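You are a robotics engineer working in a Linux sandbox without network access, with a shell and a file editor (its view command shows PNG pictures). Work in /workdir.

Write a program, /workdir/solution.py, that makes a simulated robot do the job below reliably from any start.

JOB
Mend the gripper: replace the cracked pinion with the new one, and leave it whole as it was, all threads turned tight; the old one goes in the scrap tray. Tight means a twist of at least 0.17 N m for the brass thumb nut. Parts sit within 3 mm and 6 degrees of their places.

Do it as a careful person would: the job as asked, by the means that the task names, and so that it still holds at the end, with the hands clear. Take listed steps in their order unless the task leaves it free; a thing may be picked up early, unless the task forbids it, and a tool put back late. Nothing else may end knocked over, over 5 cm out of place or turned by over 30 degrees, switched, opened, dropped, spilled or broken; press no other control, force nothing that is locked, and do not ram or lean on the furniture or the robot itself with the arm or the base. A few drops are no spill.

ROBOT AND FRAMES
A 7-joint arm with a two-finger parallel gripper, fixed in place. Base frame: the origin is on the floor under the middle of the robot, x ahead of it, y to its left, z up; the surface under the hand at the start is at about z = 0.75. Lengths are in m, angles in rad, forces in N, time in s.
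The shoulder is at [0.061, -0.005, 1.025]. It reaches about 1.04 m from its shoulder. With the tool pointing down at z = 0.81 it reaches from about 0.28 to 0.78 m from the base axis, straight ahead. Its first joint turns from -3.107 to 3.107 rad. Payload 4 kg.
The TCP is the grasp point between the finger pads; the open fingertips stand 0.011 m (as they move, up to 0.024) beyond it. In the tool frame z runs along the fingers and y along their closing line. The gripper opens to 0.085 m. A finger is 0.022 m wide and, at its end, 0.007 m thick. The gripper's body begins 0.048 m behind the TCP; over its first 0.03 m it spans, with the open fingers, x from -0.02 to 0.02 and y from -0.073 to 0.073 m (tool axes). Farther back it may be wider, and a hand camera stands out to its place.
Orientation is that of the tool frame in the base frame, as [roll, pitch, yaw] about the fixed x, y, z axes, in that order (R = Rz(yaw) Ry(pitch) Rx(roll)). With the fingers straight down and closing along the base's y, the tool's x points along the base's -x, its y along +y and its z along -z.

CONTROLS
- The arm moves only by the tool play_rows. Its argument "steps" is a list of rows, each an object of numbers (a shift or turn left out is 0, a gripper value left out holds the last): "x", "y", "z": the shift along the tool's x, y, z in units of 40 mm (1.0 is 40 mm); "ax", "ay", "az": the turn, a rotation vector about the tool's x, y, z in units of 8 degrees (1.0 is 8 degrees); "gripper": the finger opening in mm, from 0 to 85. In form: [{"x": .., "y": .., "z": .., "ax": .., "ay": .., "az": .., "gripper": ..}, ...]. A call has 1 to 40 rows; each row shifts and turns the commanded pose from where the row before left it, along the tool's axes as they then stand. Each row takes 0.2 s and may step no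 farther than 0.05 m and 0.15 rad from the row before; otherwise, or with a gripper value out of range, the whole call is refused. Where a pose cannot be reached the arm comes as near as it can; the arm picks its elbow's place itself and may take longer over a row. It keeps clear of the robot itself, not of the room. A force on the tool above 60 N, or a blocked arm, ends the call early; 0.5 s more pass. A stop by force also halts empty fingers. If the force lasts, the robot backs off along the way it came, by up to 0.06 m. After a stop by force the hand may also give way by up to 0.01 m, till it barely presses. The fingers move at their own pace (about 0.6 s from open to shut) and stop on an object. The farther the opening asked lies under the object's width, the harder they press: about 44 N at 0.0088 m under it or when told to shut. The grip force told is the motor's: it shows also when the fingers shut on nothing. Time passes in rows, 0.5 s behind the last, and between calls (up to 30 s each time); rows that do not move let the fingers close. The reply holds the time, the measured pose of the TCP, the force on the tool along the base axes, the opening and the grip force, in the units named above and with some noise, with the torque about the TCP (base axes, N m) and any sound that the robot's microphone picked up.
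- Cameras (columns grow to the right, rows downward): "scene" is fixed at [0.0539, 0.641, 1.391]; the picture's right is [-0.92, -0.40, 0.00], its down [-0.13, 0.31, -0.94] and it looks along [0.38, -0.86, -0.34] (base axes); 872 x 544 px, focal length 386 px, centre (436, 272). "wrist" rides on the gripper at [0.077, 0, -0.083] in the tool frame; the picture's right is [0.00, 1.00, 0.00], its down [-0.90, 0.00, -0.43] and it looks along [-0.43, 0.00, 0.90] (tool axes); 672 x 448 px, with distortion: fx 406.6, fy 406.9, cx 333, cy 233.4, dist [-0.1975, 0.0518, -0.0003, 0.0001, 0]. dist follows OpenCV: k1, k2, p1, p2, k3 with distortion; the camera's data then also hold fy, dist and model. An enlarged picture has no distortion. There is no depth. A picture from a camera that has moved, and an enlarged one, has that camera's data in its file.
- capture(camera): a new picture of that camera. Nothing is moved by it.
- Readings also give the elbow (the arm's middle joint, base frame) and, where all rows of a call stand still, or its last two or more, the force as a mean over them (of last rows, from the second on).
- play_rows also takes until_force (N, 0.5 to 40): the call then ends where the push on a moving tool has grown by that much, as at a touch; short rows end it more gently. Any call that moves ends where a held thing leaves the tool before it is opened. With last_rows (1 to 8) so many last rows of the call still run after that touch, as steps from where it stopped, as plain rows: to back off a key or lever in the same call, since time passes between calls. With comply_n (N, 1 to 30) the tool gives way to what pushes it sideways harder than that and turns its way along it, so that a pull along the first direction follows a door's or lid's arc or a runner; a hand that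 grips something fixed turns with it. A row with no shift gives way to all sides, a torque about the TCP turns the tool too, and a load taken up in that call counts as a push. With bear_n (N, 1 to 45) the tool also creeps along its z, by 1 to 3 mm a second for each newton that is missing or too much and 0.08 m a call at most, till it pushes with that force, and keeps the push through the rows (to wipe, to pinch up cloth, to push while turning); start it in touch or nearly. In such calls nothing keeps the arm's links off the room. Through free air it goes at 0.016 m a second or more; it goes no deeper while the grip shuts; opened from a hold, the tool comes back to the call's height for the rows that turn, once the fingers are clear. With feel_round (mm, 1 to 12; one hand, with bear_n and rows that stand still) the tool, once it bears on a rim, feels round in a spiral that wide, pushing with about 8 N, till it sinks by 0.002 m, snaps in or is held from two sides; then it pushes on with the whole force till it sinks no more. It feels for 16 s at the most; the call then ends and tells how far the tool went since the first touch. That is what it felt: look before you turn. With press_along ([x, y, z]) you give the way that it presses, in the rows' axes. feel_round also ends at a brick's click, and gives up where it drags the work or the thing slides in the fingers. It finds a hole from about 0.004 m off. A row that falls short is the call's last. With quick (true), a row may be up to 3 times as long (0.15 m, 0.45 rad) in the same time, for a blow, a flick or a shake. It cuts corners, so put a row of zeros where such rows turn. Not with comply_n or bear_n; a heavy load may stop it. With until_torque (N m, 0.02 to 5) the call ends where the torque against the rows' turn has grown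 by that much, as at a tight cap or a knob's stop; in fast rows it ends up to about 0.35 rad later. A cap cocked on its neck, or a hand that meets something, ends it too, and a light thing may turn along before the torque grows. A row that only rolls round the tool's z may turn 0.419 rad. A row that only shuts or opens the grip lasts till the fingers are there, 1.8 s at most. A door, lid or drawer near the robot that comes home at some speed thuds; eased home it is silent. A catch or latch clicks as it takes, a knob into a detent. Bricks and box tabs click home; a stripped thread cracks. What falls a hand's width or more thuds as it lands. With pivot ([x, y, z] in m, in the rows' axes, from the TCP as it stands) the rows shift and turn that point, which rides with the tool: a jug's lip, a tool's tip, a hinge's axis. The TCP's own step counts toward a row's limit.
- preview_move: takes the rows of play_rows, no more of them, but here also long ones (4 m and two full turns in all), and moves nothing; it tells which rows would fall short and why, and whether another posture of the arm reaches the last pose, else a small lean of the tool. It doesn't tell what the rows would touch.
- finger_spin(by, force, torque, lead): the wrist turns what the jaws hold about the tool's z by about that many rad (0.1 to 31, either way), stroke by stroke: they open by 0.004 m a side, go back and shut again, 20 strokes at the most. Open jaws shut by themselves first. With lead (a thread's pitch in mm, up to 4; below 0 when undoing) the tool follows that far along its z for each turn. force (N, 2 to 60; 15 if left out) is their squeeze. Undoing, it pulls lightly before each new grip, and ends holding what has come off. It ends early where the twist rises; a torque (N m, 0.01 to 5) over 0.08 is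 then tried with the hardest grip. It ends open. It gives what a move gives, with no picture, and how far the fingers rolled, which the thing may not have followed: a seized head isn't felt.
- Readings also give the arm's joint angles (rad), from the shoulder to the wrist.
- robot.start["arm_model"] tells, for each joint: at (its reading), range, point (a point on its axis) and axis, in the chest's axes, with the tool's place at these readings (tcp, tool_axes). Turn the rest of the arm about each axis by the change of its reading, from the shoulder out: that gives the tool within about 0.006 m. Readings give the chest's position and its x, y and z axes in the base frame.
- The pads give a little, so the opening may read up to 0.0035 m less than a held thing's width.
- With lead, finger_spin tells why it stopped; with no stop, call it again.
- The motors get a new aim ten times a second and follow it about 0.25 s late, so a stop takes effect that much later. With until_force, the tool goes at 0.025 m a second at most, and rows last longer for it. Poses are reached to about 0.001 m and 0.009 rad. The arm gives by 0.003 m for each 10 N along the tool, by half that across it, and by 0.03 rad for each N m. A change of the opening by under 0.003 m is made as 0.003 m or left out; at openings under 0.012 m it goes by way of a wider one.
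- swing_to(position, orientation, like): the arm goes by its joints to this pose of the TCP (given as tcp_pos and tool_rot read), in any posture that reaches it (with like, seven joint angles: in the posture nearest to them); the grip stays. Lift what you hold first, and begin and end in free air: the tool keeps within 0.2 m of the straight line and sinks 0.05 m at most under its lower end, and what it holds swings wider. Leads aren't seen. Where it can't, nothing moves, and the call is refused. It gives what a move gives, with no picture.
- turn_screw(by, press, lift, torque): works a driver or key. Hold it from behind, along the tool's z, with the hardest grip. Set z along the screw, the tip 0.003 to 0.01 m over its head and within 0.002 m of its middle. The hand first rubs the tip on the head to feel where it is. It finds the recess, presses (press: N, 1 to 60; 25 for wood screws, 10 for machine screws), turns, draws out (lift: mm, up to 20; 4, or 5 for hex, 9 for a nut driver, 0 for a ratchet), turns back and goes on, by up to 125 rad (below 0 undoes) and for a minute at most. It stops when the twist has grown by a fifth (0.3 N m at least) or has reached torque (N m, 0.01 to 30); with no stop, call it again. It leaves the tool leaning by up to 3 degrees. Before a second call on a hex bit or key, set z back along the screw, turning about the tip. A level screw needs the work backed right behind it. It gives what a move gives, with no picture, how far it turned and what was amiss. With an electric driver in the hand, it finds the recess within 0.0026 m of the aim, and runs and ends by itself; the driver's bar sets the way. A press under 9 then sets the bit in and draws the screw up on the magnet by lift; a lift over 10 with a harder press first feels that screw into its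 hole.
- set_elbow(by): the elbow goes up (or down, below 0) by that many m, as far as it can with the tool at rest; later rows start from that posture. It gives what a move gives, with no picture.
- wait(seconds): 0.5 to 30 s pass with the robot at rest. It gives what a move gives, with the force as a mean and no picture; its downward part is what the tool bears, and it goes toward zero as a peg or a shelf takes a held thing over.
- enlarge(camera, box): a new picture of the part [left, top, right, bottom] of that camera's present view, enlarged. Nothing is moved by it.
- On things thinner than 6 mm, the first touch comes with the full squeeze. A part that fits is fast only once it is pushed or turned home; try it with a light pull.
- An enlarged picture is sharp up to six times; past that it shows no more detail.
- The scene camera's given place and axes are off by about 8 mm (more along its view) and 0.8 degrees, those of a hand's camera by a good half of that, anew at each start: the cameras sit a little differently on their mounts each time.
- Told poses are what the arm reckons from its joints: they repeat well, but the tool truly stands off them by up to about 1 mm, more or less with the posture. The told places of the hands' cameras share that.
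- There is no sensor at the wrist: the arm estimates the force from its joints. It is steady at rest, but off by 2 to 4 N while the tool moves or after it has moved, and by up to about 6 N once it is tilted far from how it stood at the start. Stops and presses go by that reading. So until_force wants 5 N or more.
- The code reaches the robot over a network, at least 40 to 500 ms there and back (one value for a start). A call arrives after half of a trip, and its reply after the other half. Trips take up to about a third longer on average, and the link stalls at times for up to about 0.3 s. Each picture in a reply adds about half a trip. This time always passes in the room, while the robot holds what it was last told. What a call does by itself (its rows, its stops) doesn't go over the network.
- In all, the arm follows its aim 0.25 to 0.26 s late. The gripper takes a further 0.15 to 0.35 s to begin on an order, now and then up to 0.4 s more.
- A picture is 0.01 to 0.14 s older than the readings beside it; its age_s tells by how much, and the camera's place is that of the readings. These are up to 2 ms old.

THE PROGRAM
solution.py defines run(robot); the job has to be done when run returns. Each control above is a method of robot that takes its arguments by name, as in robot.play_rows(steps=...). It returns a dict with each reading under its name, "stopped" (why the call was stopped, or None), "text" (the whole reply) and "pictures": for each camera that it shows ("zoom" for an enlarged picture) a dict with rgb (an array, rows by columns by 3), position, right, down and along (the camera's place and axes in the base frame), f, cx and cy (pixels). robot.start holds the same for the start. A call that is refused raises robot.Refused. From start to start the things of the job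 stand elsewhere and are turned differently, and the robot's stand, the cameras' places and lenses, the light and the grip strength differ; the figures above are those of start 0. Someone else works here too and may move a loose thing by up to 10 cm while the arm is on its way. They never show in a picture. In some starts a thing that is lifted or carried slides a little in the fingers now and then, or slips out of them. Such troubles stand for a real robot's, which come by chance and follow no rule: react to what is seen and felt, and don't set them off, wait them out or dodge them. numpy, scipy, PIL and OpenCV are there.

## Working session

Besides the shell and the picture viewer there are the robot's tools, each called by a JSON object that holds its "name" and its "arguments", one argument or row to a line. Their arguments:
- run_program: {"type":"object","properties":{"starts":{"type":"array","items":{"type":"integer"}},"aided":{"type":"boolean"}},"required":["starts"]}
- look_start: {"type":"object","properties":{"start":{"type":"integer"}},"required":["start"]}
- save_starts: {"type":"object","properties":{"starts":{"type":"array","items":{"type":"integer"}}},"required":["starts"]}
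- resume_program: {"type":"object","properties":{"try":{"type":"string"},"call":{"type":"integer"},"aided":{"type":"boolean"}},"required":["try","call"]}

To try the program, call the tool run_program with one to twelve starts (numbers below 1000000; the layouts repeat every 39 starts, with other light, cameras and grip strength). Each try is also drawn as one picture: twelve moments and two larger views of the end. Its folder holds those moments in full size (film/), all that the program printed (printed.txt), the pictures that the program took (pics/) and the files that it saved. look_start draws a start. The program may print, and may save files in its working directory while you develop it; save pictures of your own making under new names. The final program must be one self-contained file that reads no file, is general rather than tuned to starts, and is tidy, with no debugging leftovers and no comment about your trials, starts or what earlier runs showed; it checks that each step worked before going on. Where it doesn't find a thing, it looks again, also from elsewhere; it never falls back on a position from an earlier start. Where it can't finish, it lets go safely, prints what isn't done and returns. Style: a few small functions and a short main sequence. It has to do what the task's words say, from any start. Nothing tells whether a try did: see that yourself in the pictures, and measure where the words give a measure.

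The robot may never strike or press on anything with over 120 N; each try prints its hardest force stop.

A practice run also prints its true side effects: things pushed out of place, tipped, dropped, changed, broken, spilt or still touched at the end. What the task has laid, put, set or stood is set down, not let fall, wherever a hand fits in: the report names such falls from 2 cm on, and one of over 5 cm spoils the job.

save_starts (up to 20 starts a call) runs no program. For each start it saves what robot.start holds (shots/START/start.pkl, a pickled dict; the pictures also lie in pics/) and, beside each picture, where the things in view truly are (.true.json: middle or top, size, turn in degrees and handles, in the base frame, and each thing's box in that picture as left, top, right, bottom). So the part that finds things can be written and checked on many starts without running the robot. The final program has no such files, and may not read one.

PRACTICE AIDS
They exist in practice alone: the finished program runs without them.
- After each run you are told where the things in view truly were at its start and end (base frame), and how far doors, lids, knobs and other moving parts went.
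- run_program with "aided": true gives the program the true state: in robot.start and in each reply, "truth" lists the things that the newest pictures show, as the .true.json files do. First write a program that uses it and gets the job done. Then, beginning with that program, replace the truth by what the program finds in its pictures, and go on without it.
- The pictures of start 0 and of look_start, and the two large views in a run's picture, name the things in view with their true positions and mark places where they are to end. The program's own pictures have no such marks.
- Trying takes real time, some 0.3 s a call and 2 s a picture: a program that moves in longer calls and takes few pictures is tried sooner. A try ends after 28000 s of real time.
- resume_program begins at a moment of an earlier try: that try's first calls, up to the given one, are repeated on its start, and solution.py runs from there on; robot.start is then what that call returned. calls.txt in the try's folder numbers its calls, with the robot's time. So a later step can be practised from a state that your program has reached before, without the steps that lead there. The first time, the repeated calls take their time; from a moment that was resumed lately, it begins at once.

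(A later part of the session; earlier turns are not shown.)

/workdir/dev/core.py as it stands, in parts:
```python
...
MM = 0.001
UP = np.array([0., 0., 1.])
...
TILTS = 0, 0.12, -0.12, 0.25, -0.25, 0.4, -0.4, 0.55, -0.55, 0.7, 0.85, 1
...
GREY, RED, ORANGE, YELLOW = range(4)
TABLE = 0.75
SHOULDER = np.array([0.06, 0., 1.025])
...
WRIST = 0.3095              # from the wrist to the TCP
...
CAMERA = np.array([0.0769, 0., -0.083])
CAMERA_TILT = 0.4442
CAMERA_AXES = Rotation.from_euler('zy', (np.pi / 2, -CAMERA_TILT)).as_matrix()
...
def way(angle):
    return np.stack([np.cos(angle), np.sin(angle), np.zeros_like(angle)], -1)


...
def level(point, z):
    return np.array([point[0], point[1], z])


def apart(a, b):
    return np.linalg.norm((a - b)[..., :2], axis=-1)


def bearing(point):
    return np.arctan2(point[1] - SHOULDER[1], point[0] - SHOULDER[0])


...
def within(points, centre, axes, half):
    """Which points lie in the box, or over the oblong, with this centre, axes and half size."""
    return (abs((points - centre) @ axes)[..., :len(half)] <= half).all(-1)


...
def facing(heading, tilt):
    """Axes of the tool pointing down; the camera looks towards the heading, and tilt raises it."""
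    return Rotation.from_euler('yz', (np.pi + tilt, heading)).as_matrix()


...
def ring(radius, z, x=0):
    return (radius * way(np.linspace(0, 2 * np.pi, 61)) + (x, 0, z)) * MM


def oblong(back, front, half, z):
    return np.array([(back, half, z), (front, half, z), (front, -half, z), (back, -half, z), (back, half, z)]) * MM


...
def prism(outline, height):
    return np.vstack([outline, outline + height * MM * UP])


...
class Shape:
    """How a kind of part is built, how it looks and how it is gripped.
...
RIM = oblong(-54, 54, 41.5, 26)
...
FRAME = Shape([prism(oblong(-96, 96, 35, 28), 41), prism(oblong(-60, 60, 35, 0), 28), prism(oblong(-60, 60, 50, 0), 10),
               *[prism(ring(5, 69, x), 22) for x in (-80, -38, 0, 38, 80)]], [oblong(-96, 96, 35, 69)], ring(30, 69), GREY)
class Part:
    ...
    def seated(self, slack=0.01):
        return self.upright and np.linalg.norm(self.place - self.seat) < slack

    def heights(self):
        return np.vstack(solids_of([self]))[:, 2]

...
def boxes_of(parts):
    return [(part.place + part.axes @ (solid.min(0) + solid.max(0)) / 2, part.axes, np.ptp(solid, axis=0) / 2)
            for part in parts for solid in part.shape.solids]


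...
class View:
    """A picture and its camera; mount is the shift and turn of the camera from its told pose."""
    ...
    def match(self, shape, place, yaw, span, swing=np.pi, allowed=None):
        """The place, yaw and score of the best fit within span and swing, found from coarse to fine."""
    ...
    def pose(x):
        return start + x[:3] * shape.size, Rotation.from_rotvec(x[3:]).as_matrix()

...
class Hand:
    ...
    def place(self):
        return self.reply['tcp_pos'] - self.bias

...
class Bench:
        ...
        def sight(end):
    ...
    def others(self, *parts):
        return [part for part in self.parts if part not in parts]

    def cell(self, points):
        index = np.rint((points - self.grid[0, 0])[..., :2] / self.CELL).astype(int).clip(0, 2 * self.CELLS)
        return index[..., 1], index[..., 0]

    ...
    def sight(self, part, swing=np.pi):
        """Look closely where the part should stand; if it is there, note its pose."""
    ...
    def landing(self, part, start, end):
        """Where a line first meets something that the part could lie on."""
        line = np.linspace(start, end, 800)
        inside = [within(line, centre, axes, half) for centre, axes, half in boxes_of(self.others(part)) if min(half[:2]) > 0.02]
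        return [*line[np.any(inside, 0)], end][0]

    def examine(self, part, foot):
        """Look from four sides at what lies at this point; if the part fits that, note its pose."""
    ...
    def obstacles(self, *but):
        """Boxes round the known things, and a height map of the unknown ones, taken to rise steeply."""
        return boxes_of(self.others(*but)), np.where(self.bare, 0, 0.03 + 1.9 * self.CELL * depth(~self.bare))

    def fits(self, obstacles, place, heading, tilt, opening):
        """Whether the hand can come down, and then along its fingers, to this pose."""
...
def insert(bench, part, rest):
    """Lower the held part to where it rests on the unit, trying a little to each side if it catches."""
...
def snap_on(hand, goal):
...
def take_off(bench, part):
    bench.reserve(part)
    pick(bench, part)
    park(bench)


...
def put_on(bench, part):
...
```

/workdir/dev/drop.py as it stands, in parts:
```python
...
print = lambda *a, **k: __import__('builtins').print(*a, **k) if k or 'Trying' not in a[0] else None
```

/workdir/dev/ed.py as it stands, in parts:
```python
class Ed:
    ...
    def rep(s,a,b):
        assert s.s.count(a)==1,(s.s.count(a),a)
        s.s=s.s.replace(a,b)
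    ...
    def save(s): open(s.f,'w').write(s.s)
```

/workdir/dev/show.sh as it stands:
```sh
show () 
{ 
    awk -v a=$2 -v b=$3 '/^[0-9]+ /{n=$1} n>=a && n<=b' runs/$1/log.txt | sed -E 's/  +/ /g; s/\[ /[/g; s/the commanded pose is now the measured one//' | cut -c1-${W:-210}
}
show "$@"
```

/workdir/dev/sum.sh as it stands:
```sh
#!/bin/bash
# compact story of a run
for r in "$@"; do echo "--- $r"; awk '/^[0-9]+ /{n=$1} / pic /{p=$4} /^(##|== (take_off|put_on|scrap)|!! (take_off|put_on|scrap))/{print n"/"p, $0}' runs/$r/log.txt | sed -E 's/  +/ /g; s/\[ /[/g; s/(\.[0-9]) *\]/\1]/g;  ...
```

```bash
cd /workdir && W=170 dev/show.sh 036_start196 447 524 | grep -v "^[0-9]* play [12] t" | head -80; grep calibrated runs/036_start196/log.txt runs/036_start164/log.txt
```

```text
447 enlarge pic 70 [177.0, 152.0, 492.0, 362.0]
 match finger score 0.68 [567.7 -287.5 826. ] -135.0 moved [-0.4 -0.1] span 5 grain 0.26 
== put_on finger
448 play 30 t 1214.5 [514.7 -343. 937. ] e [0.5 -1.1 -1.3] [-3. 0. 2.] F [2.2 -1.6 -0.1] op 41.3 0 q [-0.9 1. ] 
449 set_ 0.3 t 1217.1 [515. -342.5 937.3] e [0.6 -0.1 -0.3] [-0. -1. -1.] F [-0.6 -0.2 0.7] op 41.3 0 q [-0.1 1.4] ['out of reach, approached as far as the arm can: row 1
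450 enlarge pic 71 [277.0, 180.0, 389.0, 255.0]
 match post score 0.88 [514.3 -341.5 826. ] 45.0 moved [-0.1 -0.4] span 5 grain 0.09 
== pick finger
451 play g41 t 1218.8 [514.8 -342.5 937.2] e [0.4 -0.1 -0.4] [-2. 0. -1.] F [-0.5 -0.1 0.8] op 41.3 0 q [-0.1 1.4] 
452 play 7 t 1221.0 [400.7 -285.5 937.8] e [-0.9 -0.2 -0. ] [-3. -3. -1.] F [2.1 -0.8 -0.1] op 41.3 0 q [-0.1 1.4] 
453 play 5 t 1223.0 [401.6 -285.5 861.7] e [0. -0.2 -0.5] [-1. 0. -0.] F [0.9 -0.6 0.2] op 41.3 0 q [-0.1 1.4] 
454 enlarge pic 72 [177.0, 149.0, 492.0, 359.0]
 match finger score 0.74 [401.6 -284.8 750. ] 45.0 moved [0. 0.1] span 5 grain 0.26 
458 play 17 10 t 1232.6 [401.2 -285.2 776.8] e [-0.1 0.3 -0.2] [-1. 0. -1.] F [1.6 -1.2 1.2] op 41.3 0 q [-0.1 1.4] 
460 play g0 t 1235.5 [401. -285.4 777. ] e [-0.3 -0. -0. ] [-2. 0. 9.] F [1.4 -0.3 1.4] op 26.0 44 q [-0.1 1.4] 
== insert finger
461 play 8 t 1238.1 [401.6 -285.8 938.2] e [0.3 -0.4 0.6] [-1. -1. 9.] F [0.2 -2.5 -1.2] op 26.0 44 q [-0.1 1.4] 
462 play 7 t 1240.7 [514. -342.8 936.1] e [0.2 -0.6 -1.5] [2. 5. 2.] F [0.3 2.3 -0.3] op 26.0 44 q [-0.1 1.4] 
463 play 4 t 1243.1 [513. -342.1 886.5] e [-0.8 0.1 0.5] [2. 5. 2.] F [0.4 -1.1 0.2] op 26.0 44 q [-0.1 1.4] 
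464 play 3 t 1244.6 [513.8 -341.7 874.4] e [0. 0.5 0.4] [-3. 0. 2.] F [-0.7 -0.5 0.9] op 26.0 44 q [-0.1 1.4] 
466 play 13 8 t 1248.6 [513.9 -342.1 862.6] e [0.1 0.1 17.6] [-1. -1. 2.] F [0. -1. 3.3] op 26.0 43 q [-0.1 1.4] ["stopped in row 9: the force on the tool changed by as m
467 play 4 t 1250.3 [514. -342.5 873.8] e [0.2 -0.3 -0.2] [-3. 0. 2.] F [0.3 -1.1 -0.8] op 26.0 44 q [-0.1 1.4] 
469 play 13 8 t 1254.5 [513.5 -341.9 862.4] e [0.2 -0.4 17.4] [-1. -1. 2.] F [1.4 0.1 0.9] op 26.0 44 q [-0.1 1.4] ["stopped in row 9: the force on the tool changed by as
470 play 4 t 1256.3 [512.9 -341.5 874. ] e [-0.4 0. -0. ] [-3. 0. 2.] F [0.4 0.1 -1.7] op 26.0 43 q [-0.1 1.4] 
474 play 13 8 t 1263.2 [513.7 -342.9 862.3] e [0.2 0. 17.3] [3. -0. 2.] F [0.8 -0.3 3. ] op 26.0 44 q [-0.1 1.4] ["stopped in row 9: the force on the tool changed by as m
475 play 4 t 1264.9 [513.1 -342.8 873.8] e [-0.4 0.1 -0.2] [2. -1. 2.] F [-0.8 -1.8 -1.5] op 26.0 44 q [-0.1 1.4] 
480 play 13 8 t 1272.7 [514.7 -342.3 862.3] e [0.2 -0.4 17.3] [2. -1. 2.] F [1.1 -0.4 2.2] op 26.0 44 q [-0.1 1.4] ["stopped in row 9: the force on the tool changed by as
481 play 4 t 1274.7 [514.4 -342.1 874. ] e [-0.1 -0.2 -0. ] [2. -1. -6.] F [0.2 2.7 -3.2] op 26.0 44 q [-0.1 1.4] 
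483 play 13 8 t 1278.6 [513.3 -342.1 862.3] e [0.2 -0.4 17.3] [-2. 3. -1.] F [0.5 0.1 2. ] op 26.0 44 q [-0.1 1.4] ["stopped in row 9: the force on the tool changed by as
484 play 4 t 1280.3 [512.7 -342. 873.5] e [-0.4 -0.3 -0.5] [-2. 3. -1.] F [0.2 -0.2 -0.8] op 26.0 44 q [-0.1 1.4] 
487 play 13 8 t 1284.9 [513.6 -343.6 874. ] e [-0.2 0.2 29. ] [-1. 5. -1.] F [-0.6 0.4 0.6] op 26.0 44 q [-0.1 1.4] ["stopped in row 5: the force on the tool changed by a
492 play 13 8 t 1292.9 [515.4 -341.2 862.5] e [0.4 0. 17.5] [3. -4. -1.] F [0.2 -0.2 2.6] op 26.0 44 q [-0.1 1.4] ["stopped in row 9: the force on the tool changed by as 
493 play 4 t 1294.8 [515.4 -340.9 873.4] e [0.4 0.3 -0.6] [-3. 2. -1.] F [1.5 -1.1 -2.2] op 26.0 44 q [-0.1 1.4] 
!! insert Mishap the finger does not go on
!! put_on Mishap the finger does not go on
== park
494 play 4 t 1296.5 [514.7 -340.8 937.6] e [-0.5 0.3 0. ] [-3. 2. -1.] F [1.5 -0.7 -2.4] op 26.0 44 q [-0.1 1.4] 
495 play 7 t 1298.8 [400.9 -285.6 937.1] e [0. -0.5 -0.5] [-3. 0. -1.] F [-0.1 -0.5 -0.2] op 26.0 44 q [-0.1 1.4] 
496 play 5 t 1300.6 [400.2 -285.1 846.7] e [-0.7 -0. -0.3] [-3. 2. -1.] F [0.3 0.2 0.7] op 26.0 44 q [-0.1 1.4] 
497 play 14 8 t 1304.6 [400.3 -285.2 785.3] e [-0.6 -0.1 2.3] [4. -3. 7.] F [1.4 0.8 1.4] op 26.0 44 q [-0.1 1.4] ["stopped in row 14: the force on the tool changed by as
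498 play g40 t 1306.0 [400.3 -285.1 785.3] e [-0.3 0. 0. ] [3. -2. 5.] F [1.2 0.8 0.7] op 41.3 0 q [-0.1 1.4] 
499 play 10 t 1309.2 [400.6 -285.3 870.3] e [0.4 -0.1 0. ] [-3. -3. 1.] F [-0.6 -0.9 -0.2] op 41.3 0 q [-0.1 1.4] 
500 enlarge pic 73 [184.0, 143.0, 486.0, 344.0]
 match finger score 0.79 [400.8 -284.3 750. ] 45.0 moved [-0.4 -0. ] span 5 grain 0.25 
== put_on finger
501 play 4 t 1312.9 [400.1 -284.9 937.6] e [-0.3 0.3 -0.4] [-1. -1. 1.] F [0.4 -1.1 -1.5] op 41.3 0 q [-0.1 1.4] 
502 play 7 t 1315.2 [514.3 -342.1 936.7] e [0.3 -0.3 -1.3] [-0. -0. 1.] F [-1.7 0.4 -1.3] op 41.3 0 q [-0.1 1.4] 
503 enlarge pic 74 [278.0, 180.0, 390.0, 255.0]
 match post score 0.88 [515.3 -340.3 826. ] 45.0 moved [0.9 0.8] span 5 grain 0.09 
== pick finger
504 play g41 t 1316.9 [514.3 -342. 936.6] e [0.2 -0.1 -0.8] [-1. -1. 0.] F [-1.3 -0.1 -0.6] op 41.3 0 q [-0.1 1.4] 
505 play 7 t 1319.2 [400.3 -285.2 937.6] e [-0.1 -0.1 -0.6] [-2. -5. -1.] F [2.2 0. 0. ] op 41.3 0 q [-0.1 1.4] 
506 play 5 t 1321.2 [400.3 -285.3 862.2] e [-0.1 -0.2 -0.4] [-1. -1. -0.] F [1.5 0.2 0.1] op 41.3 0 q [-0.1 1.4] 
507 enlarge pic 75 [178.0, 149.0, 493.0, 359.0]
 match finger score 0.73 [400.6 -284.3 750. ] 45.0 moved [-0.3 -0.1] span 5 grain 0.26 
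510 play 17 10 t 1329.4 [400.2 -285. 778. ] e [-0.7 -0.2 0.6] [-1. -1. -0.] F [0.7 -1. 1.3] op 41.3 0 q [-0.1 1.4] 
512 play g0 t 1332.4 [400.9 -284.5 777.3] e [0. 0.1 0.2] [1. 1. -0.] F [1.3 -1.7 0.6] op 26.0 43 q [-0.1 1.4] 
== insert finger
513 play 8 t 1334.9 [401.3 -284.8 938.7] e [0.4 -0.2 0.7] [3. 3. -0.] F [-1.1 -0.5 -0.8] op 26.0 44 q [-0.1 1.4] 
514 play 7 t 1337.2 [516. -340.8 936.7] e [0.3 -0.2 -1.3] [3. 3. -0.] F [0.1 0.2 -1.4] op 26.0 44 q [-0.1 1.4] 
515 play 4 t 1338.9 [516.3 -340.6 886.8] e [0.6 -0. 0.5] [1. 1. -0.] F [1. -0.4 1.6] op 26.0 44 q [-0.1 1.4] 
516 play 3 t 1340.5 [515. -341.1 874.5] e [-0.7 -0.5 0.2] [3. 3. -0.] F [1. 0. 1.7] op 26.0 44 q [-0.1 1.4] 
518 play 13 8 t 1345.3 [516.1 -340.5 855.8] e [0.4 0.1 10.5] [3. 3. -0.] F [0.4 -0.5 1.3] op 26.0 43 q [-0.1 1.4] ["stopped in row 13: the force on the tool changed by as
519 play 10 25 t 1348.7 [515.8 -340.3 854.6] e [0.1 0.3 16.3] [2. -3. 2.] F [0.5 -0.5 1.6] op 26.0 43 q [-0.1 1.4] ['heard: snap', "stopped in row 10: the force on the to
520 play 2 40 t 1350.1 [515.9 -340.3 854.5] e [0.2 0.3 1.2] [1. -3. 2.] F [0. -0.2 4.5] op 26.0 44 q [-0.1 1.4] 
521 play g40 t 1352.0 [515.9 -340.3 854.5] e [0.1 0.1 0.6] [1. -2. 1.] F [1.2 -0.6 1. ] op 41.3 0 q [-0.1 1.4] 
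522 play 10 t 1354.9 [515.8 -340.6 938.8] e [-0. -0.3 -0.7] [1. -3. 2.] F [-0.2 0. -1.5] op 41.3 0 q [-0.1 1.4] 
523 enlarge pic 76 [179.0, 153.0, 491.0, 361.0]
 match finger score 0.72 [515.6 -339.9 826. ] 45.0 moved [1.2 1.2] span 5 grain 0.25 
524 play 6 20 t 1361.7 [515.5 -340. 1049.7] e [-0.3 0.6 -0.6] [-5. 2. 2.] F [0.6 -0.6 -2.3] op 41.3 0 q [-0.1 1.4] 
runs/036_start196/log.txt:== calibrated True mount [-1.08, -1.95, -1.48, -0.01, 0.66, -4.03] centre [541.28, -314.25, 750.0] yaw 45.00 bias [-0.1 -0.6 -0.2]
runs/036_start164/log.txt:== calibrated True mount [-0.41, 0.77, 1.52, 8.94, -3.6, 0.1] centre [470.18, -385.69, 750.0] yaw 44.93 bias [-0.4 -0.3 -0.3]
```

```bash
cd /workdir && cp dev/core.py dev/core_036.py && awk 'length>120{print FNR": "length}' dev/core.py | tr '\n' ' '; python3 - <<'E'
import ast,collections
src=open('/workdir/dev/core.py').read(); t=ast.parse(src)
names=collections.Counter()
for n in ast.walk(t):
    if isinstance(n,ast.Name) and isinstance(n.ctx,ast.Load): names[n.id]+=1
    if isinstance(n,ast.Attribute) and isinstance(n.ctx,ast.Load): names[n.attr]+=1
for n in ast.walk(t):
    if isinstance(n,(ast.FunctionDef,ast.ClassDef)) and not names[n.name]: print('unused def',n.name)
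    if isinstance(n,ast.Name) and isinstance(n.ctx,ast.Store) and not names[n.id] and n.id!='_': print('unused',n.id)
    if isinstance(n,ast.Attribute) and isinstance(n.ctx,ast.Store) and not names[n.attr]: print('unused attr',n.attr)
L=sorted(((n.end_lineno-n.lineno+1,n.name) for n in ast.walk(t) if isinstance(n,ast.FunctionDef)),reverse=True)
print(len(L),L[:12])
E
cat dev/ed.py; cat dev/drop.py dev/drop2.py dev/drop3.py
```

```text
188: 141 191: 123 286: 125 337: 129 369: 122 392: 130 473: 124 519: 127 534: 128 684: 121 689: 129 724: 122 731: 127 743: 132 762: 122 787: 124 794: 126 802: 131 909: 124 1003: 129 unused def __init__
unused def __init__
unused def __init__
unused def __init__
unused def __init__
unused vote
unused vote
108 [(32, 'calibrate'), (24, 'grasps'), (24, 'examine'), (22, 'scrap'), (22, 'reach_for'), (22, 'pick'), (22, 'fit_pose'), (19, 'survey'), (18, 'run'), (17, 'match'), (17, 'look'), (17, 'find_unit')]
class Ed:
    def __init__(s,f='/workdir/dev/core.py'): s.f=f; s.s=open(f).read()
    def rep(s,a,b):
        assert s.s.count(a)==1,(s.s.count(a),a)
        s.s=s.s.replace(a,b)
    def between(s,a,b,new):
        i=s.s.index(a); j=s.s.index(b,i) if b else len(s.s)
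        s.s=s.s[:i]+new+s.s[j:]
    def save(s): open(s.f,'w').write(s.s)

# ---- practice: drop carried parts at a random moment ----
_rng = np.random.default_rng(int(abs(_time.time() * 1e6)) % 2 ** 31)
_D = dict(k=None)
_pg = _Proxy.__getattr__
def _dg(s, name):
    f = _pg(s, name)
    if name != 'play_rows': return f
    def call(**kw):
        h, rows = _S['hand'], kw['steps']
        if _S['n'] > _D.get('limit', 1e9): raise Stuck('harness: step too long')
        if _D['k'] is not None and h.load and 'gripper' not in rows[0] and not kw.get('until_force'):
            if _D['k'] < len(rows):
                k = _D['k']; _D['k'] = None
                head = [dict(r) for r in rows[:k + 3]] + [{}] * 2
                head[k]['gripper'] = h.width * 1000 + 3.5
                _log('## DROP', h.load.name)
                f(steps=head); r = f(steps=[{'gripper': 0}])
                return f(steps=rows[k + 3:]) if r['opening'] > 0.004 and rows[k + 3:] else r
            _D['k'] -= len(rows)
        return f(**kw)
    return call
_Proxy.__getattr__ = _dg
_persist = persist
def persist(step, bench, part):
    chance = {'cover': 0.3, 'finger': 0.35}.get(part.name, 0.8)
    _D['k'] = int(_rng.integers(2, 50 if part.shape is NUT and _D.get('on') else 22)) if _rng.random() < chance else None
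    _D['limit'] = _S['n'] + 330
    if part is bench.old: _D['on'] = True
    try: _persist(step, bench, part)
    finally: _D['k'] = None; _D['limit'] = 1e9
print = lambda *a, **k: __import__('builtins').print(*a, **k) if k or 'Trying' not in a[0] else None

def _run(robot):
    bench = Bench(Hand(robot)); bench.survey()
    try:
        for n in range(2):
            for step, lo, hi in (take_off, 8, 15), (put_on, 11, 18):
                for part in bench.fingers:
                    _D['k'] = int(_rng.integers(lo, hi)); _D['limit'] = _S['n'] + 330
                    _persist(step, bench, part)
    except Stuck as e:
        print('STUCK', e); _D['limit'] = 1e9; _D['k'] = None
        for turn in np.pi, 1.9:
            bench.look_from(bench.at(0, 0, 0.07), 0.35, turn); bench.hand.look(bench.at(0, 0, 0.07), 0.13)

def _run(robot):
    bench = Bench(Hand(robot)); bench.survey(); hand = bench.hand
    try:
        for n in range(4):
            part = bench.fingers[n % 2]; _D['limit'] = _S['n'] + 400
            bench.reserve(part); pick(bench, part)
            bench.travel(level(part.seat + about_z(bench.yaw) @ (_rng.uniform(-0.012, 0.012), _rng.uniform(0.002, 0.022), 0), TABLE + _rng.uniform(0.13, 0.188)), hand.heading)
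            _log('## DROP'); hand.grip(hand.width + 0.004); hand.grip(hand.width + 0.004); hand.slip()
            _persist(take_off, bench, part)
    except Stuck as e:
        print('STUCK', e); _D['limit'] = 1e9; _D['k'] = None
        for turn in np.pi, 1.9:
            bench.look_from(bench.at(0, 0, 0.07), 0.35, turn); bench.hand.look(bench.at(0, 0, 0.07), 0.13)
```

View /workdir/runs/036_start175/film.png

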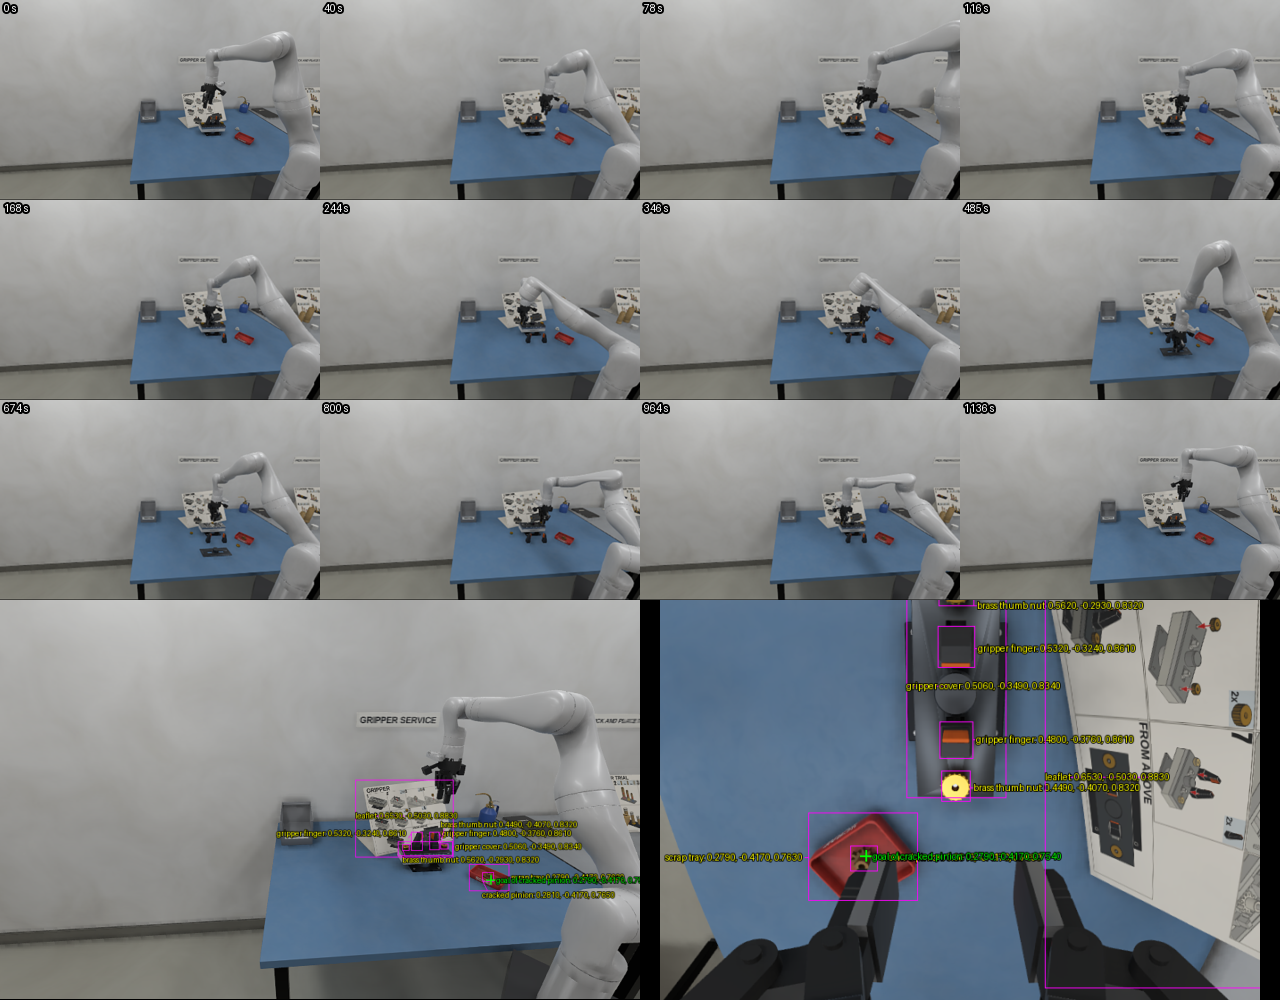

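```bash
cd /workdir && python3 - <<'E'
import re,glob,collections
S=collections.defaultdict(list)
for f in sorted(glob.glob('runs/036_*/log.txt')):
    for l in open(f):
        m=re.match(r'\s+match (.+?) score ([-\d.]+) \[\s*([-\d.]+)\s+([-\d.]+)\s+([-\d.]+)\s*\].*span (\d+)',l)
        if m and int(m[6])==5: S[(m[1],round(float(m[5])))].append(float(m[2]))
for k,v in sorted(S.items()): print(k,len(v),sorted(v)[:5],max(v))
E
grep -h "fing 1.5" runs/036_*/log.txt | sed -E 's/.*rolled: //' | cut -c1-40 | tr '\n' ';'; echo;  grep -h "fing 12" runs/036_*/log.txt | sed -E 's/.*rolled: //' | cut -c1-5 | tr '\n' ' '; grep -h -o "heard: [a-z ,]*" runs/036_*/log.txt | sort | uniq -c
```

```text
('bush', 750) 26 [0.13, 0.72, 0.72, 0.89, 0.9] 0.94
('bush', 831) 24 [0.61, 0.61, 0.88, 0.9, 0.9] 0.93
('cover', 750) 27 [0.6, 0.61, 0.63, 0.64, 0.64] 0.7
('cover', 819) 24 [0.57, 0.57, 0.63, 0.63, 0.63] 0.69
('cracked', 754) 12 [0.39, 0.42, 0.42, 0.43, 0.43] 0.48
('cracked', 809) 12 [0.27, 0.28, 0.28, 0.3, 0.32] 0.38
('finger', 750) 51 [-0.06, 0.28, 0.72, 0.72, 0.73] 0.82
('finger', 826) 48 [0.68, 0.69, 0.69, 0.7, 0.7] 0.79
('new pin', 750) 28 [0.09, 0.09, 0.1, 0.13, 0.48] 0.69
('new pin', 809) 12 [0.43, 0.43, 0.44, 0.44, 0.46] 0.48
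('nut', 750) 50 [0.83, 0.83, 0.83, 0.84, 0.84] 0.93
('nut', 824) 48 [0.75, 0.76, 0.76, 0.81, 0.81] 0.91
('other', 750) 50 [0.18, 0.23, 0.24, 0.24, 0.24] 0.35
('post', 826) 25 [0.69, 0.87, 0.87, 0.88, 0.88] 0.9
('tray', 750) 36 [0.4, 0.48, 0.49, 0.6, 0.68] 0.81
1.501', 'strokes: 3'];0.017', 'strokes: 2', 'stopped: the twis;0.035', 'strokes: 2', 'stopped: the twis;1.501', 'strokes: 2'];0.035', 'strokes: 2', 'stopped: the twis;0.017', 'strokes: 2', 'stopped: the twis;1.501', 'strokes: 3'];1.501', 'strokes: 2'];0.942', 'strokes: 2', 'stopped: the twis;0.017', 'strokes: 2', 'stopped: the twis;1.501', 'strokes: 3'];1.501', 'strokes: 3'];0.017', 'strokes: 2', 'stopped: the twis;0.035', 'strokes: 2', 'stopped: the twis;0.035', 'strokes: 2', 'stopped: the twis;0.14', 'strokes: 2', 'stopped: the twist;1.501', 'strokes: 2'];1.501', 'strokes: 3'];0.035', 'strokes: 2', 'stopped: the twis;0.297', 'strokes: 2', 'stopped: the twis;1.501', 'strokes: 4'];1.501', 'strokes: 3'];0.035', 'strokes: 2', 'stopped: the twis;0.017', 'strokes: 2', 'stopped: the twis;
3.438 3.072 3.438 3.368 3.438 3.211 3.508 3.281 3.072 3.229 3.264 3.316 3.316 3.368 3.072 3.368 6.458 3.438 3.386 3.316 3.386 3.316 2.967 3.438      24 heard: pop
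     24 heard: snap
      2 heard: thud
```

```bash
cd /workdir && awk 'length>120{print FNR": "$0}' dev/core.py
```

```text
188: TRAY = Shape([prism(oblong(-54, 54, 41.5, 0), 4), *[prism(np.vstack([RIM[k:k + 2], RIM[k:k + 2] * (0.93, 0.9, 1)]), -26) for k in range(4)]],
191:                *[prism(ring(5, 69, x), 22) for x in (-80, -38, 0, 38, 80)]], [oblong(-96, 96, 35, 69)], ring(30, 69), GREY)
286:         return cv2.GaussianBlur(shown * np.dstack([(yy - xx) / power, -2 * xy / power, wrong]).astype(np.float32), (0, 0), 1)
337:         return minimize(misfit, x, method='Nelder-Mead', options={'initial_simplex': x + stride * np.eye(7, 6), 'maxfev': 200}).x
369:         return [self.place + points[(points[:, 1] * side > 0) & (points[:, 2] > -0.05)] @ self.axes.T for side in (-1, 1)]
392:                 yield dict(zip(('x', 'y', 'z', 'ax', 'ay', 'az'), np.r_[shift @ self.axes / 0.04, np.degrees(turn) / 8].tolist()))
473:         guess = View(dict(whole, position=self.place + self.axes @ CAMERA, right=right, down=down, along=along), self.mount)
519:         low = self.fingers and all(finger.place[2] < TABLE + 0.01 for finger in self.fingers) and hand.load not in self.fingers
534:         heading, tilt = bearing(point) + turn, (turn == np.pi) * np.interp(apart(point, SHOULDER), (0.3, 0.6), (0, CAMERA_TILT))
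684:         return self.sight(part) or self.examine(part, self.landing(part, part.seat + 0.03 * UP, level(part.seat, TABLE)))
689:         inside = [within(line, centre, axes, half) for centre, axes, half in boxes_of(self.others(part)) if min(half[:2]) > 0.02]
724:         cramped = apart(place - (WRIST + 0.085) * axes[:, 2], SHOULDER) < 0.26 or axes[:, 2] @ way(bearing(place)) < -0.45
731:                 and not any(within(low, centre, turn, half + (2 * MM, 2 * MM, 0)).any() for centre, turn, half in boxes[::-1]))
743:             if all(self.fits(obstacles, spot + 0.028 * UP, *pose, 0.06) for pose in [*poses, (self.yaw, 0), (self.yaw + np.pi, 0)]):
762:     """Where the TCP grips the part with the fingertips clear of the floor, and whether the pads then reach its widest."""
787:         poses = sorted(product(headings, TILTS), key=lambda pose: round(facing(*pose)[:, 2] @ axis + 0.2 * abs(pose[1]), 4))
794:                 in_sight = part.seated() or (part.upright and not any(within(sight_line, *box).any() for box in obstacles[0]))
802:               and other.place[2] == TABLE and max(other.heights()) > max(part.heights()) and apart(other.place, part.place) < 0.12]
909:     """Put the load on the table: upright if the hand can tilt that far, or else lying where a tilted hand can get at it."""
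1003:     spot, heading = next(((spot, heading) for spot, heading in choices if bench.fits(obstacles, spot + grasp, heading, 0, 0.04)),
```

```bash
cd /workdir && grep -n -E "match (finger|bush|new pin|tray) score (0\.[0-4]|-)" runs/036_*/log.txt | grep -v "809\. " | sed -E 's/runs\/036_start//; s/log.txt//; s/  +/ /g' | cut -c1-140; N=100 dev/sum.sh 036_start168 036_start160| grep -v "=="
```

```text
160/:64: match tray score 0.03 [ 363.5 -489.4 750. ] 8.8 moved [-212.9 -140.2] span 200 grain 1.17 
160/:68: match tray score -0.00 [ 512.5 -404.6 750. ] 45.4 moved [-92.2 -27.1] span 200 grain 1.01 
160/:79: match new pin score 0.45 [ 461.6 -414.8 750. ] 44.9 moved [-114.8 -65.7] span 200 grain 1.04 
160/:80: match new pin score 0.44 [ 461.6 -414.9 750. ] 44.9 moved [ 0. -0.] span 34 grain 1.04 
161/:64: match tray score 0.40 [ 465.8 -324.9 750. ] 15.1 moved [-145.6 -81. ] span 200 grain 1.06 
161/:65: match tray score 0.40 [ 466. -324.9 750. ] 15.1 moved [0.2 0.1] span 136 grain 1.06 
161/:67: match tray score 0.40 [ 465. -325.7 750. ] 14.9 moved [-1. -0.8] span 5 grain 0.41 
161/:71: match new pin score 0.39 [ 414.8 -200.7 750. ] 28.8 moved [-196.6 43.2] span 200 grain 1.09 
161/:72: match new pin score 0.35 [ 414.8 -200.7 750. ] 28.8 moved [-0. 0.] span 34 grain 1.09 
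163/:70: match new pin score 0.42 [ 412. -288.5 750. ] 28.9 moved [-198.2 26.1] span 200 grain 1.10 
163/:71: match new pin score 0.41 [ 412. -288.4 750. ] 28.9 moved [0. 0.1] span 34 grain 1.10 
163/:352: match bush score 0.13 [582. -85.6 750. ] -0.0 moved [ 1.7 -0.6] span 5 grain 0.08 
164/:63: match tray score 0.05 [ 686.6 -552.2 750. ] -59.4 moved [ 216.4 -166.5] span 200 grain 1.16 
164/:67: match tray score 0.11 [ 705.7 -568.3 750. ] 30.4 moved [ 207.3 -154.3] span 200 grain 1.17 
164/:78: match new pin score 0.16 [ 464.5 -448.9 750. ] 55.7 moved [ -5.7 -63.2] span 200 grain 0.99 
164/:79: match new pin score 0.16 [ 464.5 -448.8 750. ] 55.7 moved [0.1 0. ] span 34 grain 0.99 
164/:81: match new pin score 0.10 [ 464.8 -448.4 750. ] 51.7 moved [0.3 0.4] span 5 grain 0.17 
164/:85: match new pin score 0.15 [ 463.8 -448.9 750. ] 66.4 moved [-34.6 -34.9] span 200 grain 0.99 
164/:86: match new pin score 0.16 [ 463.8 -449. 750. ] 66.4 moved [-0. -0.1] span 34 grain 0.99 
164/:88: match new pin score 0.13 [ 464.4 -449. 750. ] 81.2 moved [0.6 0. ] span 5 grain 0.17 
164/:92: match new pin score 0.45 [ 292.9 -431.7 750. ] 61.5 moved [-28.5 158.9] span 200 grain 1.06 
164/:93: match new pin score 0.44 [ 292.8 -431.7 750. ] 61.5 moved [-0.1 -0. ] span 34 grain 1.06 
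167/:55: match tray score 0.45 [ 442.9 -311.8 750. ] -37.9 moved [-203.7 37.8] span 200 grain 1.11 
167/:56: match tray score 0.45 [ 442.9 -312. 750. ] -37.4 moved [-0.1 -0.2] span 136 grain 1.11 
167/:58: match tray score 0.49 [ 441. -312.1 750. ] -36.6 moved [-1.9 -0. ] span 5 grain 0.41 
167/:62: match new pin score 0.41 [ 514.3 -518.5 750. ] 50.0 moved [-132.3 -168.9] span 200 grain 1.12 
167/:63: match new pin score 0.38 [ 514.4 -518.5 750. ] 50.0 moved [ 0.1 -0. ] span 34 grain 1.12 
168/:63: match tray score 0.08 [ 503.6 -425.2 750. ] 44.2 moved [-38.5 -40. ] span 200 grain 0.99 
168/:67: match tray score 0.14 [ 499. -420.8 750. ] 45.4 moved [-71.4 -7.4] span 200 grain 1.00 
168/:78: match new pin score 0.16 [ 569.4 -219.6 750. ] 39.6 moved [ 27.3 165.5] span 200 grain 1.06 
168/:79: match new pin score 0.17 [ 569.4 -219.5 750. ] 39.6 moved [-0.1 0.1] span 34 grain 1.06 
168/:81: match new pin score 0.09 [ 568.2 -219.5 750. ] 36.5 moved [-1.2 -0. ] span 5 grain 0.20 
168/:85: match new pin score 0.16 [ 600.6 -248.9 750. ] 45.0 moved [ 30.2 164.5] span 200 grain 1.06 
168/:86: match new pin score 0.16 [ 600.5 -248.9 750. ] 45.0 moved [-0.1 -0.1] span 34 grain 1.06 
168/:88: match new pin score 0.09 [ 598.4 -248.7 750. ] 35.6 moved [-2.1 0.2] span 5 grain 0.20 
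168/:92: match new pin score 0.46 [ 322.4 -423.4 750. ] 34.3 moved [-71.2 166.8] span 200 grain 1.08 
168/:93: match new pin score 0.44 [ 322.4 -423.3 750. ] 34.3 moved [0. 0.1] span 34 grain 1.08 
168/:186: match finger score -0.06 [ 633.7 -240.2 750. ] 227.5 moved [ 1.6 -5.1] span 5 grain 0.26 
168/:233: match finger score 0.28 [ 512.2 -245.1 750. ] -132.8 moved [0.1 0. ] span 5 grain 0.23 
173/:63: match tray score 0.36 [ 359.6 -553.6 750. ] 22.6 moved [-217. -132.] span 200 grain 1.16 
173/:66: match tray score 0.48 [ 340.7 -547.9 750. ] -62.1 moved [-0.8 -0. ] span 5 grain 0.46 
173/:70: match new pin score 0.43 [ 447.3 -609.4 750. ] 39.5 moved [-129.3 -187.8] span 200 grain 1.13 
173/:71: match new pin score 0.40 [ 447.2 -609.5 750. ] 39.5 moved [-0.1 -0.1] span 34 grain 1.13 
174/:55: match tray score 0.04 [ 799.1 -499.4 750. ] 36.6 moved [ 153.3 -149.4] span 200 grain 1.14 
174/:59: match tray score 0.11 [ 602.7 -385.1 750. ] 45.4 moved [-71.3 -6.8] span 200 grain 1.02 
174/:70: match new pin score 0.44 [ 523.8 -486. 750. ] 28.9 moved [-121.9 -136. ] span 200 grain 1.10 
174/:71: match new pin score 0.42 [ 523.8 -486.1 750. ] 28.9 moved [-0. -0.1] span 34 grain 1.10 
175/:63: match tray score 0.07 [ 297.9 -416.4 750. ] -12.6 moved [-208.1 -65.6] span 200 grain 1.13 
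175/:67: match tray score 0.07 [ 319.6 -343. 750. ] 75.7 moved [-214.7 36.1] span 200 grain 1.12 
175/:78: match new pin score 0.42 [ 350.4 -529.7 750. ] 50.4 moved [-155.6 -178.9] span 200 grain 1.14 
175/:79: match new pin score 0.39 [ 350.5 -529.6 750. ] 50.4 moved [0.1 0.1] span 34 grain 1.14 
196/:63: match tray score 0.14 [ 338.1 -518. 750. ] 36.6 moved [-203.2 -203.8] span 200 grain 1.22 
196/:67: match tray score 0.13 [ 497.8 -350. 750. ] 45.4 moved [-71.7 -7.5] span 200 grain 1.00 
196/:78: match new pin score 0.39 [ 577.1 -147.6 750. ] 50.4 moved [ 35.8 166.7] span 200 grain 1.08 
196/:79: match new pin score 0.37 [ 577.1 -147.6 750. ] 50.4 moved [-0. 0.] span 34 grain 1.08 
197/:63: match tray score 0.11 [ 741.3 -460.4 750. ] 42.9 moved [ 199.9 -145.9] span 200 grain 1.12 
197/:67: match tray score 0.10 [ 760.9 -444.1 750. ] 42.9 moved [ 191.2 -101.3] span 200 grain 1.10 
197/:78: match new pin score 0.44 [ 352.9 -443. 750. ] 34.2 moved [-188.6 -128.6] span 200 grain 1.12 
197/:79: match new pin score 0.41 [ 352.9 -443. 750. ] 34.2 moved [0. 0.] span 34 grain 1.12 
197/:327: match new pin score 0.48 [ 352. -443.5 750. ] 35.4 moved [-0.5 -0.2] span 5 grain 0.12 
198/:63: match tray score 0.10 [ 464.6 -386.6 750. ] 46.7 moved [-41.7 -37. ] span 200 grain 1.01 
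198/:67: match tray score 0.10 [ 463.3 -385.1 750. ] 45.4 moved [-71.4 -7.3] span 200 grain 1.01 
198/:78: match new pin score 0.47 [ 384.5 -446.8 750. ] 45.1 moved [-121.9 -97.2] span 200 grain 1.08 
198/:79: match new pin score 0.47 [ 384.2 -446.7 750. ] 45.1 moved [-0.2 0. ] span 34 grain 1.08 
--- 036_start168
107/33 !! take_off finger slipped
123/38 ## examine finger True 0.84 at [39.1 133.3] 
145/40 !! take_off finger does not stand where it was put
161/45 ## examine finger True 0.82 at [171.9 37.2] 
--- 036_start160
141/32 !! take_off thumb nut slipped
159/37 ## examine thumb nut True 0.95 at [182.2 0.7] 
177/39 !! take_off thumb nut slipped
194/44 ## examine thumb nut True 0.95 at [188.3 11.6] 
```

```bash
cd /workdir && sed -n 222,236p runs/036_start168/log.txt | sed -E 's/  +/ /g' | cut -c1-150; grep -n "match finger" runs/036_start168/log.txt | sed -E 's/  +/ /g'| cut -c1-120; python3 dev/util.py 3 0.6 036_start168:40,46,44
```

```text
176 play 2 t 302.7 [ 639.9 -240.8 774.8] e [ 0.2 0.2 -0.2] [-2. -5. 2.] F [ 1.6 -1.8 0.1] op 41.6 0 q [ 0.3 -0.2] 
177 play g0 t 304.6 [ 639.9 -240.8 775. ] e [0.1 0.1 0.1] [-2. -4. -0.] F [ 1.6 -1.9 0.1] op 26.0 33 q [ 0.3 -0.2] 
== park
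178 play 8 t 306.9 [ 639.9 -240.8 938.7] e [0.1 0.1 0.5] [-2. -5. 1.] F [ 0.3 -1.9 -1.1] op 26.0 34 q [0.5 0.1] 
179 play 22 t 311.9 [ 518. -238.3 938.2] e [-0. -0.4 -0. ] [-1. -4. -5.] F [ 1.3 0.9 -0.4] op 26.0 34 q [0.1 0.9] 
180 play 5 t 313.5 [ 517.6 -237.7 845.5] e [-0.4 0.2 -0.8] [-1. -1. 3.] F [2.1 0. 0.1] op 26.0 34 q [0.1 0.8] 
181 play 14 8 t 316.9 [ 517.3 -237.7 781.4] e [-0.7 0.2 -0.9] [0. 0. 2.] F [ 1.7 -0.9 1.2] op 26.0 34 q [0.1 0.8] 
182 play 7 7 t 318.9 [ 518.5 -237.5 776.1] e [0.5 0.4 7.8] [ 0. -2. 3.] F [3.9 0.1 2.9] op 26.0 34 q [0.1 0.8] ["stopped in row 7: the force on the to
183 play g40 t 320.1 [ 518.5 -237.6 776.1] e [0.2 0.1 0. ] [ 0. -2. 2.] F [ 3.9 -0.2 2.4] op 41.2 0 q [0.1 0.8] 
184 play 10 t 322.8 [ 548.7 -204.4 848.8] e [-0.1 1. 0.1] [ 0. -2. 3.] F [0.1 1.9 1.9] op 41.2 0 q [0.1 0.8] 
185 enlarge pic 47 [194.0, 193.0, 481.0, 384.0]
 match finger score 0.28 [ 512.2 -245.1 750. ] -132.8 moved [0.1 0. ] span 5 grain 0.23 
== take_off thumb nut
186 play 3 t 325.1 [ 547.9 -204.7 895.5] e [-0.9 0.2 0.7] [ 1. -2. -0.] F [1.2 0.3 0.8] op 41.2 0 q [0.1 0.9] 
187 play 16 t 328.9 [ 594.8 -235.8 1041.5] e [ 1. -0.5 -0.3] [0. 4. 0.] F [0.8 0.3 0.8] op 41.2 0 q [0.1 0.1] 
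104: match finger score 0.73 [ 515.2 -411.9 826. ] 45.0 moved [-0. 0.1] span 5 grain 0.26 
121: match finger score 0.81 [ 404.4 -356.8 750. ] 45.0 moved [ 2.3 -1.7] span 5 grain 0.25 
131: match finger score 0.70 [ 568.7 -358.4 826. ] -135.0 moved [-0.3 -0.2] span 5 grain 0.26 
186: match finger score -0.06 [ 633.7 -240.2 750. ] 227.5 moved [ 1.6 -5.1] span 5 grain 0.26 
233: match finger score 0.28 [ 512.2 -245.1 750. ] -132.8 moved [0.1 0. ] span 5 grain 0.23 
581: match finger score 0.75 [ 511.8 -246.1 750. ] -132.8 moved [-0.4 -1. ] span 5 grain 0.26 
601: match finger score 0.72 [ 569.3 -358.8 826. ] -135.0 moved [ 0.3 -0.6] span 5 grain 0.25 
611: match finger score 0.77 [ 404.2 -356.8 750. ] 45.0 moved [-0.2 0.1] span 5 grain 0.26 
627: match finger score 0.74 [ 515.3 -412.6 826. ] 45.0 moved [-0. -0.6] span 5 grain 0.26 
```

View /tmp/a.png

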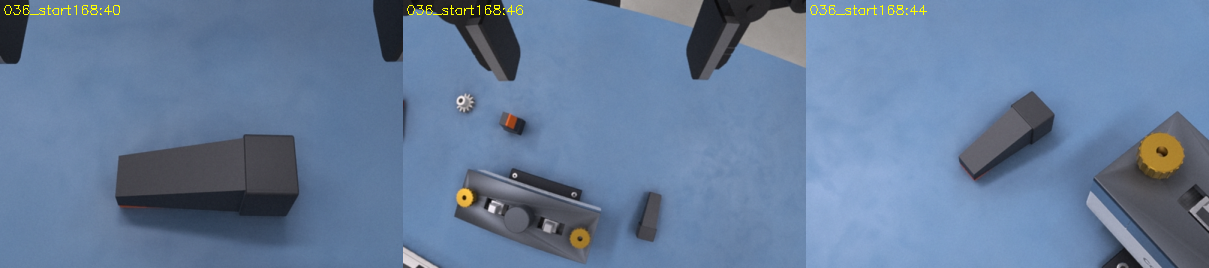

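```bash
cd /workdir && python3 - <<'E'
import sys; sys.path.insert(0,'dev')
from ed import Ed
e=Ed()
e.rep("""TRAY = Shape([prism(oblong(-54, 54, 41.5, 0), 4), *[prism(np.vstack([RIM[k:k + 2], RIM[k:k + 2] * (0.93, 0.9, 1)]), -26) for k in range(4)]],
             [RIM], oblong(-44, 44, 32, 26), RED, np.pi)
""","""WALLS = [prism(np.vstack([RIM[k:k + 2], RIM[k:k + 2] * (0.93, 0.9, 1)]), -26) for k in range(4)]
TRAY = Shape([prism(oblong(-54, 54, 41.5, 0), 4), *WALLS], [RIM], oblong(-44, 44, 32, 26), RED, np.pi)
STUDS = [prism(ring(5, 69, x), 22) for x in (-80, -38, 0, 38, 80)]
""")
e.rep("""               *[prism(ring(5, 69, x), 22) for x in (-80, -38, 0, 38, 80)]], [oblong""","""               *STUDS], [oblong""")
e.rep("""        return cv2.GaussianBlur(shown * np.dstack([(yy - xx) / power, -2 * xy / power, wrong]).astype(np.float32), (0, 0), 1)
""","""        features = np.dstack([(yy - xx) / power, -2 * xy / power, wrong]).astype(np.float32)
        return cv2.GaussianBlur(shown * features, (0, 0), 1)
""")
e.rep("""        return minimize(misfit, x, method='Nelder-Mead', options={'initial_simplex': x + stride * np.eye(7, 6), 'maxfev': 200}).x
""","""        options = {'initial_simplex': x + stride * np.eye(7, 6), 'maxfev': 200}
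        return minimize(misfit, x, method='Nelder-Mead', options=options).x
""")
e.rep("""        return [self.place + points[(points[:, 1] * side > 0) & (points[:, 2] > -0.05)] @ self.axes.T for side in (-1, 1)]
""","""        points = points[points[:, 2] > -0.05]
        return [self.place + points[points[:, 1] * side > 0] @ self.axes.T for side in (-1, 1)]
""")
e.rep("""                yield dict(zip(('x', 'y', 'z', 'ax', 'ay', 'az'), np.r_[shift @ self.axes / 0.04, np.degrees(turn) / 8].tolist()))
""","""                row = np.r_[shift @ self.axes / 0.04, np.degrees(turn) / 8]
                yield dict(zip(('x', 'y', 'z', 'ax', 'ay', 'az'), row.tolist()))
""")
e.rep("""        right, down, along = (self.axes @ CAMERA_AXES).T
        guess = View(dict(whole, position=self.place + self.axes @ CAMERA, right=right, down=down, along=along), self.mount)
""","""        eye, (right, down, along) = self.place + self.axes @ CAMERA, (self.axes @ CAMERA_AXES).T
        guess = View(dict(whole, position=eye, right=right, down=down, along=along), self.mount)
""")
e.rep("""        low = self.fingers and all(finger.place[2] < TABLE + 0.01 for finger in self.fingers) and hand.load not in self.fingers
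        cruise = TABLE + (0.145 if low else 0.188)
""","""        fingers_off = self.fingers and all(finger.place[2] < TABLE + 0.01 for finger in self.fingers)
        cruise = TABLE + (0.145 if fingers_off and hand.load not in self.fingers else 0.188)
""")
e.rep("""        heading, tilt = bearing(point) + turn, (turn == np.pi) * np.interp(apart(point, SHOULDER), (0.3, 0.6), (0, CAMERA_TILT))
""","""        heading = bearing(point) + turn
        tilt = (turn == np.pi) * np.interp(apart(point, SHOULDER), (0.3, 0.6), (0, CAMERA_TILT))
""")
e.rep("""        return self.sight(part) or self.examine(part, self.landing(part, part.seat + 0.03 * UP, level(part.seat, TABLE)))
""","""        foot = self.landing(part, part.seat + 0.03 * UP, level(part.seat, TABLE))
        return self.sight(part) or self.examine(part, foot)
""")
e.rep("""        line = np.linspace(start, end, 800)
        inside = [within(line, centre, axes, half) for centre, axes, half in boxes_of(self.others(part)) if min(half[:2]) > 0.02]
""","""        line, boxes = np.linspace(start, end, 800), boxes_of(self.others(part))
        inside = [within(line, centre, axes, half) for centre, axes, half in boxes if min(half[:2]) > 0.02]
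""")
e.rep("""        cramped = apart(place - (WRIST + 0.085) * axes[:, 2], SHOULDER) < 0.26 or axes[:, 2] @ way(bearing(place)) < -0.45
""","""        fingers = axes[:, 2]
        cramped = apart(place - (WRIST + 0.085) * fingers, SHOULDER) < 0.26 or fingers @ way(bearing(place)) < -0.45
""")
e.rep("""        path = [place - back * axes[:, 2] + up * UP""","""        path = [place - back * fingers + up * UP""")
e.rep("""        return (np.all(points[..., 2] > TABLE + heights[self.cell(points)])
                and not any(within(low, centre, turn, half + (2 * MM, 2 * MM, 0)).any() for centre, turn, half in boxes[::-1]))
""","""        hits = (within(low, centre, turn, half + (2 * MM, 2 * MM, 0)).any() for centre, turn, half in boxes[::-1])
        return np.all(points[..., 2] > TABLE + heights[self.cell(points)]) and not any(hits)
""")
e.rep("""        for spot, poses in product(spots[usable][np.argsort(cost[usable])], choices):
            if all(self.fits(obstacles, spot + 0.028 * UP, *pose, 0.06) for pose in [*poses, (self.yaw, 0), (self.yaw + np.pi, 0)]):
""","""        straight = [(self.yaw, 0), (self.yaw + np.pi, 0)]
        for spot, poses in product(spots[usable][np.argsort(cost[usable])], choices):
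            if all(self.fits(obstacles, spot + 0.028 * UP, *pose, 0.06) for pose in poses + straight):
""")
e.rep('''"""Where the TCP grips the part with the fingertips clear of the floor, and whether the pads then reach its widest."""''',
      '''"""The TCP's place with the tips clear of the floor, the part's width, and whether the pads reach its widest."""''')
e.rep("""        poses = sorted(product(headings, TILTS), key=lambda pose: round(facing(*pose)[:, 2] @ axis + 0.2 * abs(pose[1]), 4))
""","""        poses = sorted(product(headings, TILTS),
                       key=lambda pose: round(facing(*pose)[:, 2] @ axis + 0.2 * abs(pose[1]), 4))
""")
e.rep("""                in_sight = part.seated() or (part.upright and not any(within(sight_line, *box).any() for box in obstacles[0]))
""","""                hidden = any(within(sight_line, *box).any() for box in obstacles[0])
                in_sight = part.seated() or (part.upright and not hidden)
""")
e.rep("""    taller = [other for other in bench.others(part) if other.spot is not None
              and other.place[2] == TABLE and max(other.heights()) > max(part.heights()) and apart(other.place, part.place) < 0.12]
""","""    taller = [other for other in bench.others(part) if other.spot is not None and other.place[2] == TABLE
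              and max(other.heights()) > max(part.heights()) and apart(other.place, part.place) < 0.12]
""")
e.rep('''"""Put the load on the table: upright if the hand can tilt that far, or else lying where a tilted hand can get at it."""''',
      '''"""Put the load on the table: upright if the hand can tilt that far, else lying where a tilted hand can grip it."""''')
e.rep("""    spot, heading = next(((spot, heading) for spot, heading in choices if bench.fits(obstacles, spot + grasp, heading, 0, 0.04)),
                         (tray.place + 4 * MM * UP, bench.yaw))
""","""    fitting = ((spot, heading) for spot, heading in choices if bench.fits(obstacles, spot + grasp, heading, 0, 0.04))
    spot, heading = next(fitting, (tray.place + 4 * MM * UP, bench.yaw))
""")
e.rep('''def snap_on(hand, goal):
''','''def snap_on(hand, goal):
    """Press the finger down its post till it is heard to snap home."""
''')
e.rep('''def take_off(bench, part):
''','''def take_off(bench, part):
    """Put the part on a bare spot of the table."""
''')
e.rep('''def put_on(bench, part):
''','''def put_on(bench, part):
    """Fit the part to the unit, make it fast, and see that it sits in its place."""
''')
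e.save()
E
awk 'length>120{print FNR": "length}' dev/core.py; wc -l dev/core.py; (cd dev && python3 -c "import core; print(core.TRAY.half, core.FRAME.height)"); cat dev/core.py dev/tail.py dev/drop.py > solution.py
```

```text
1087 dev/core.py
[0.054  0.0415] 0.091
```

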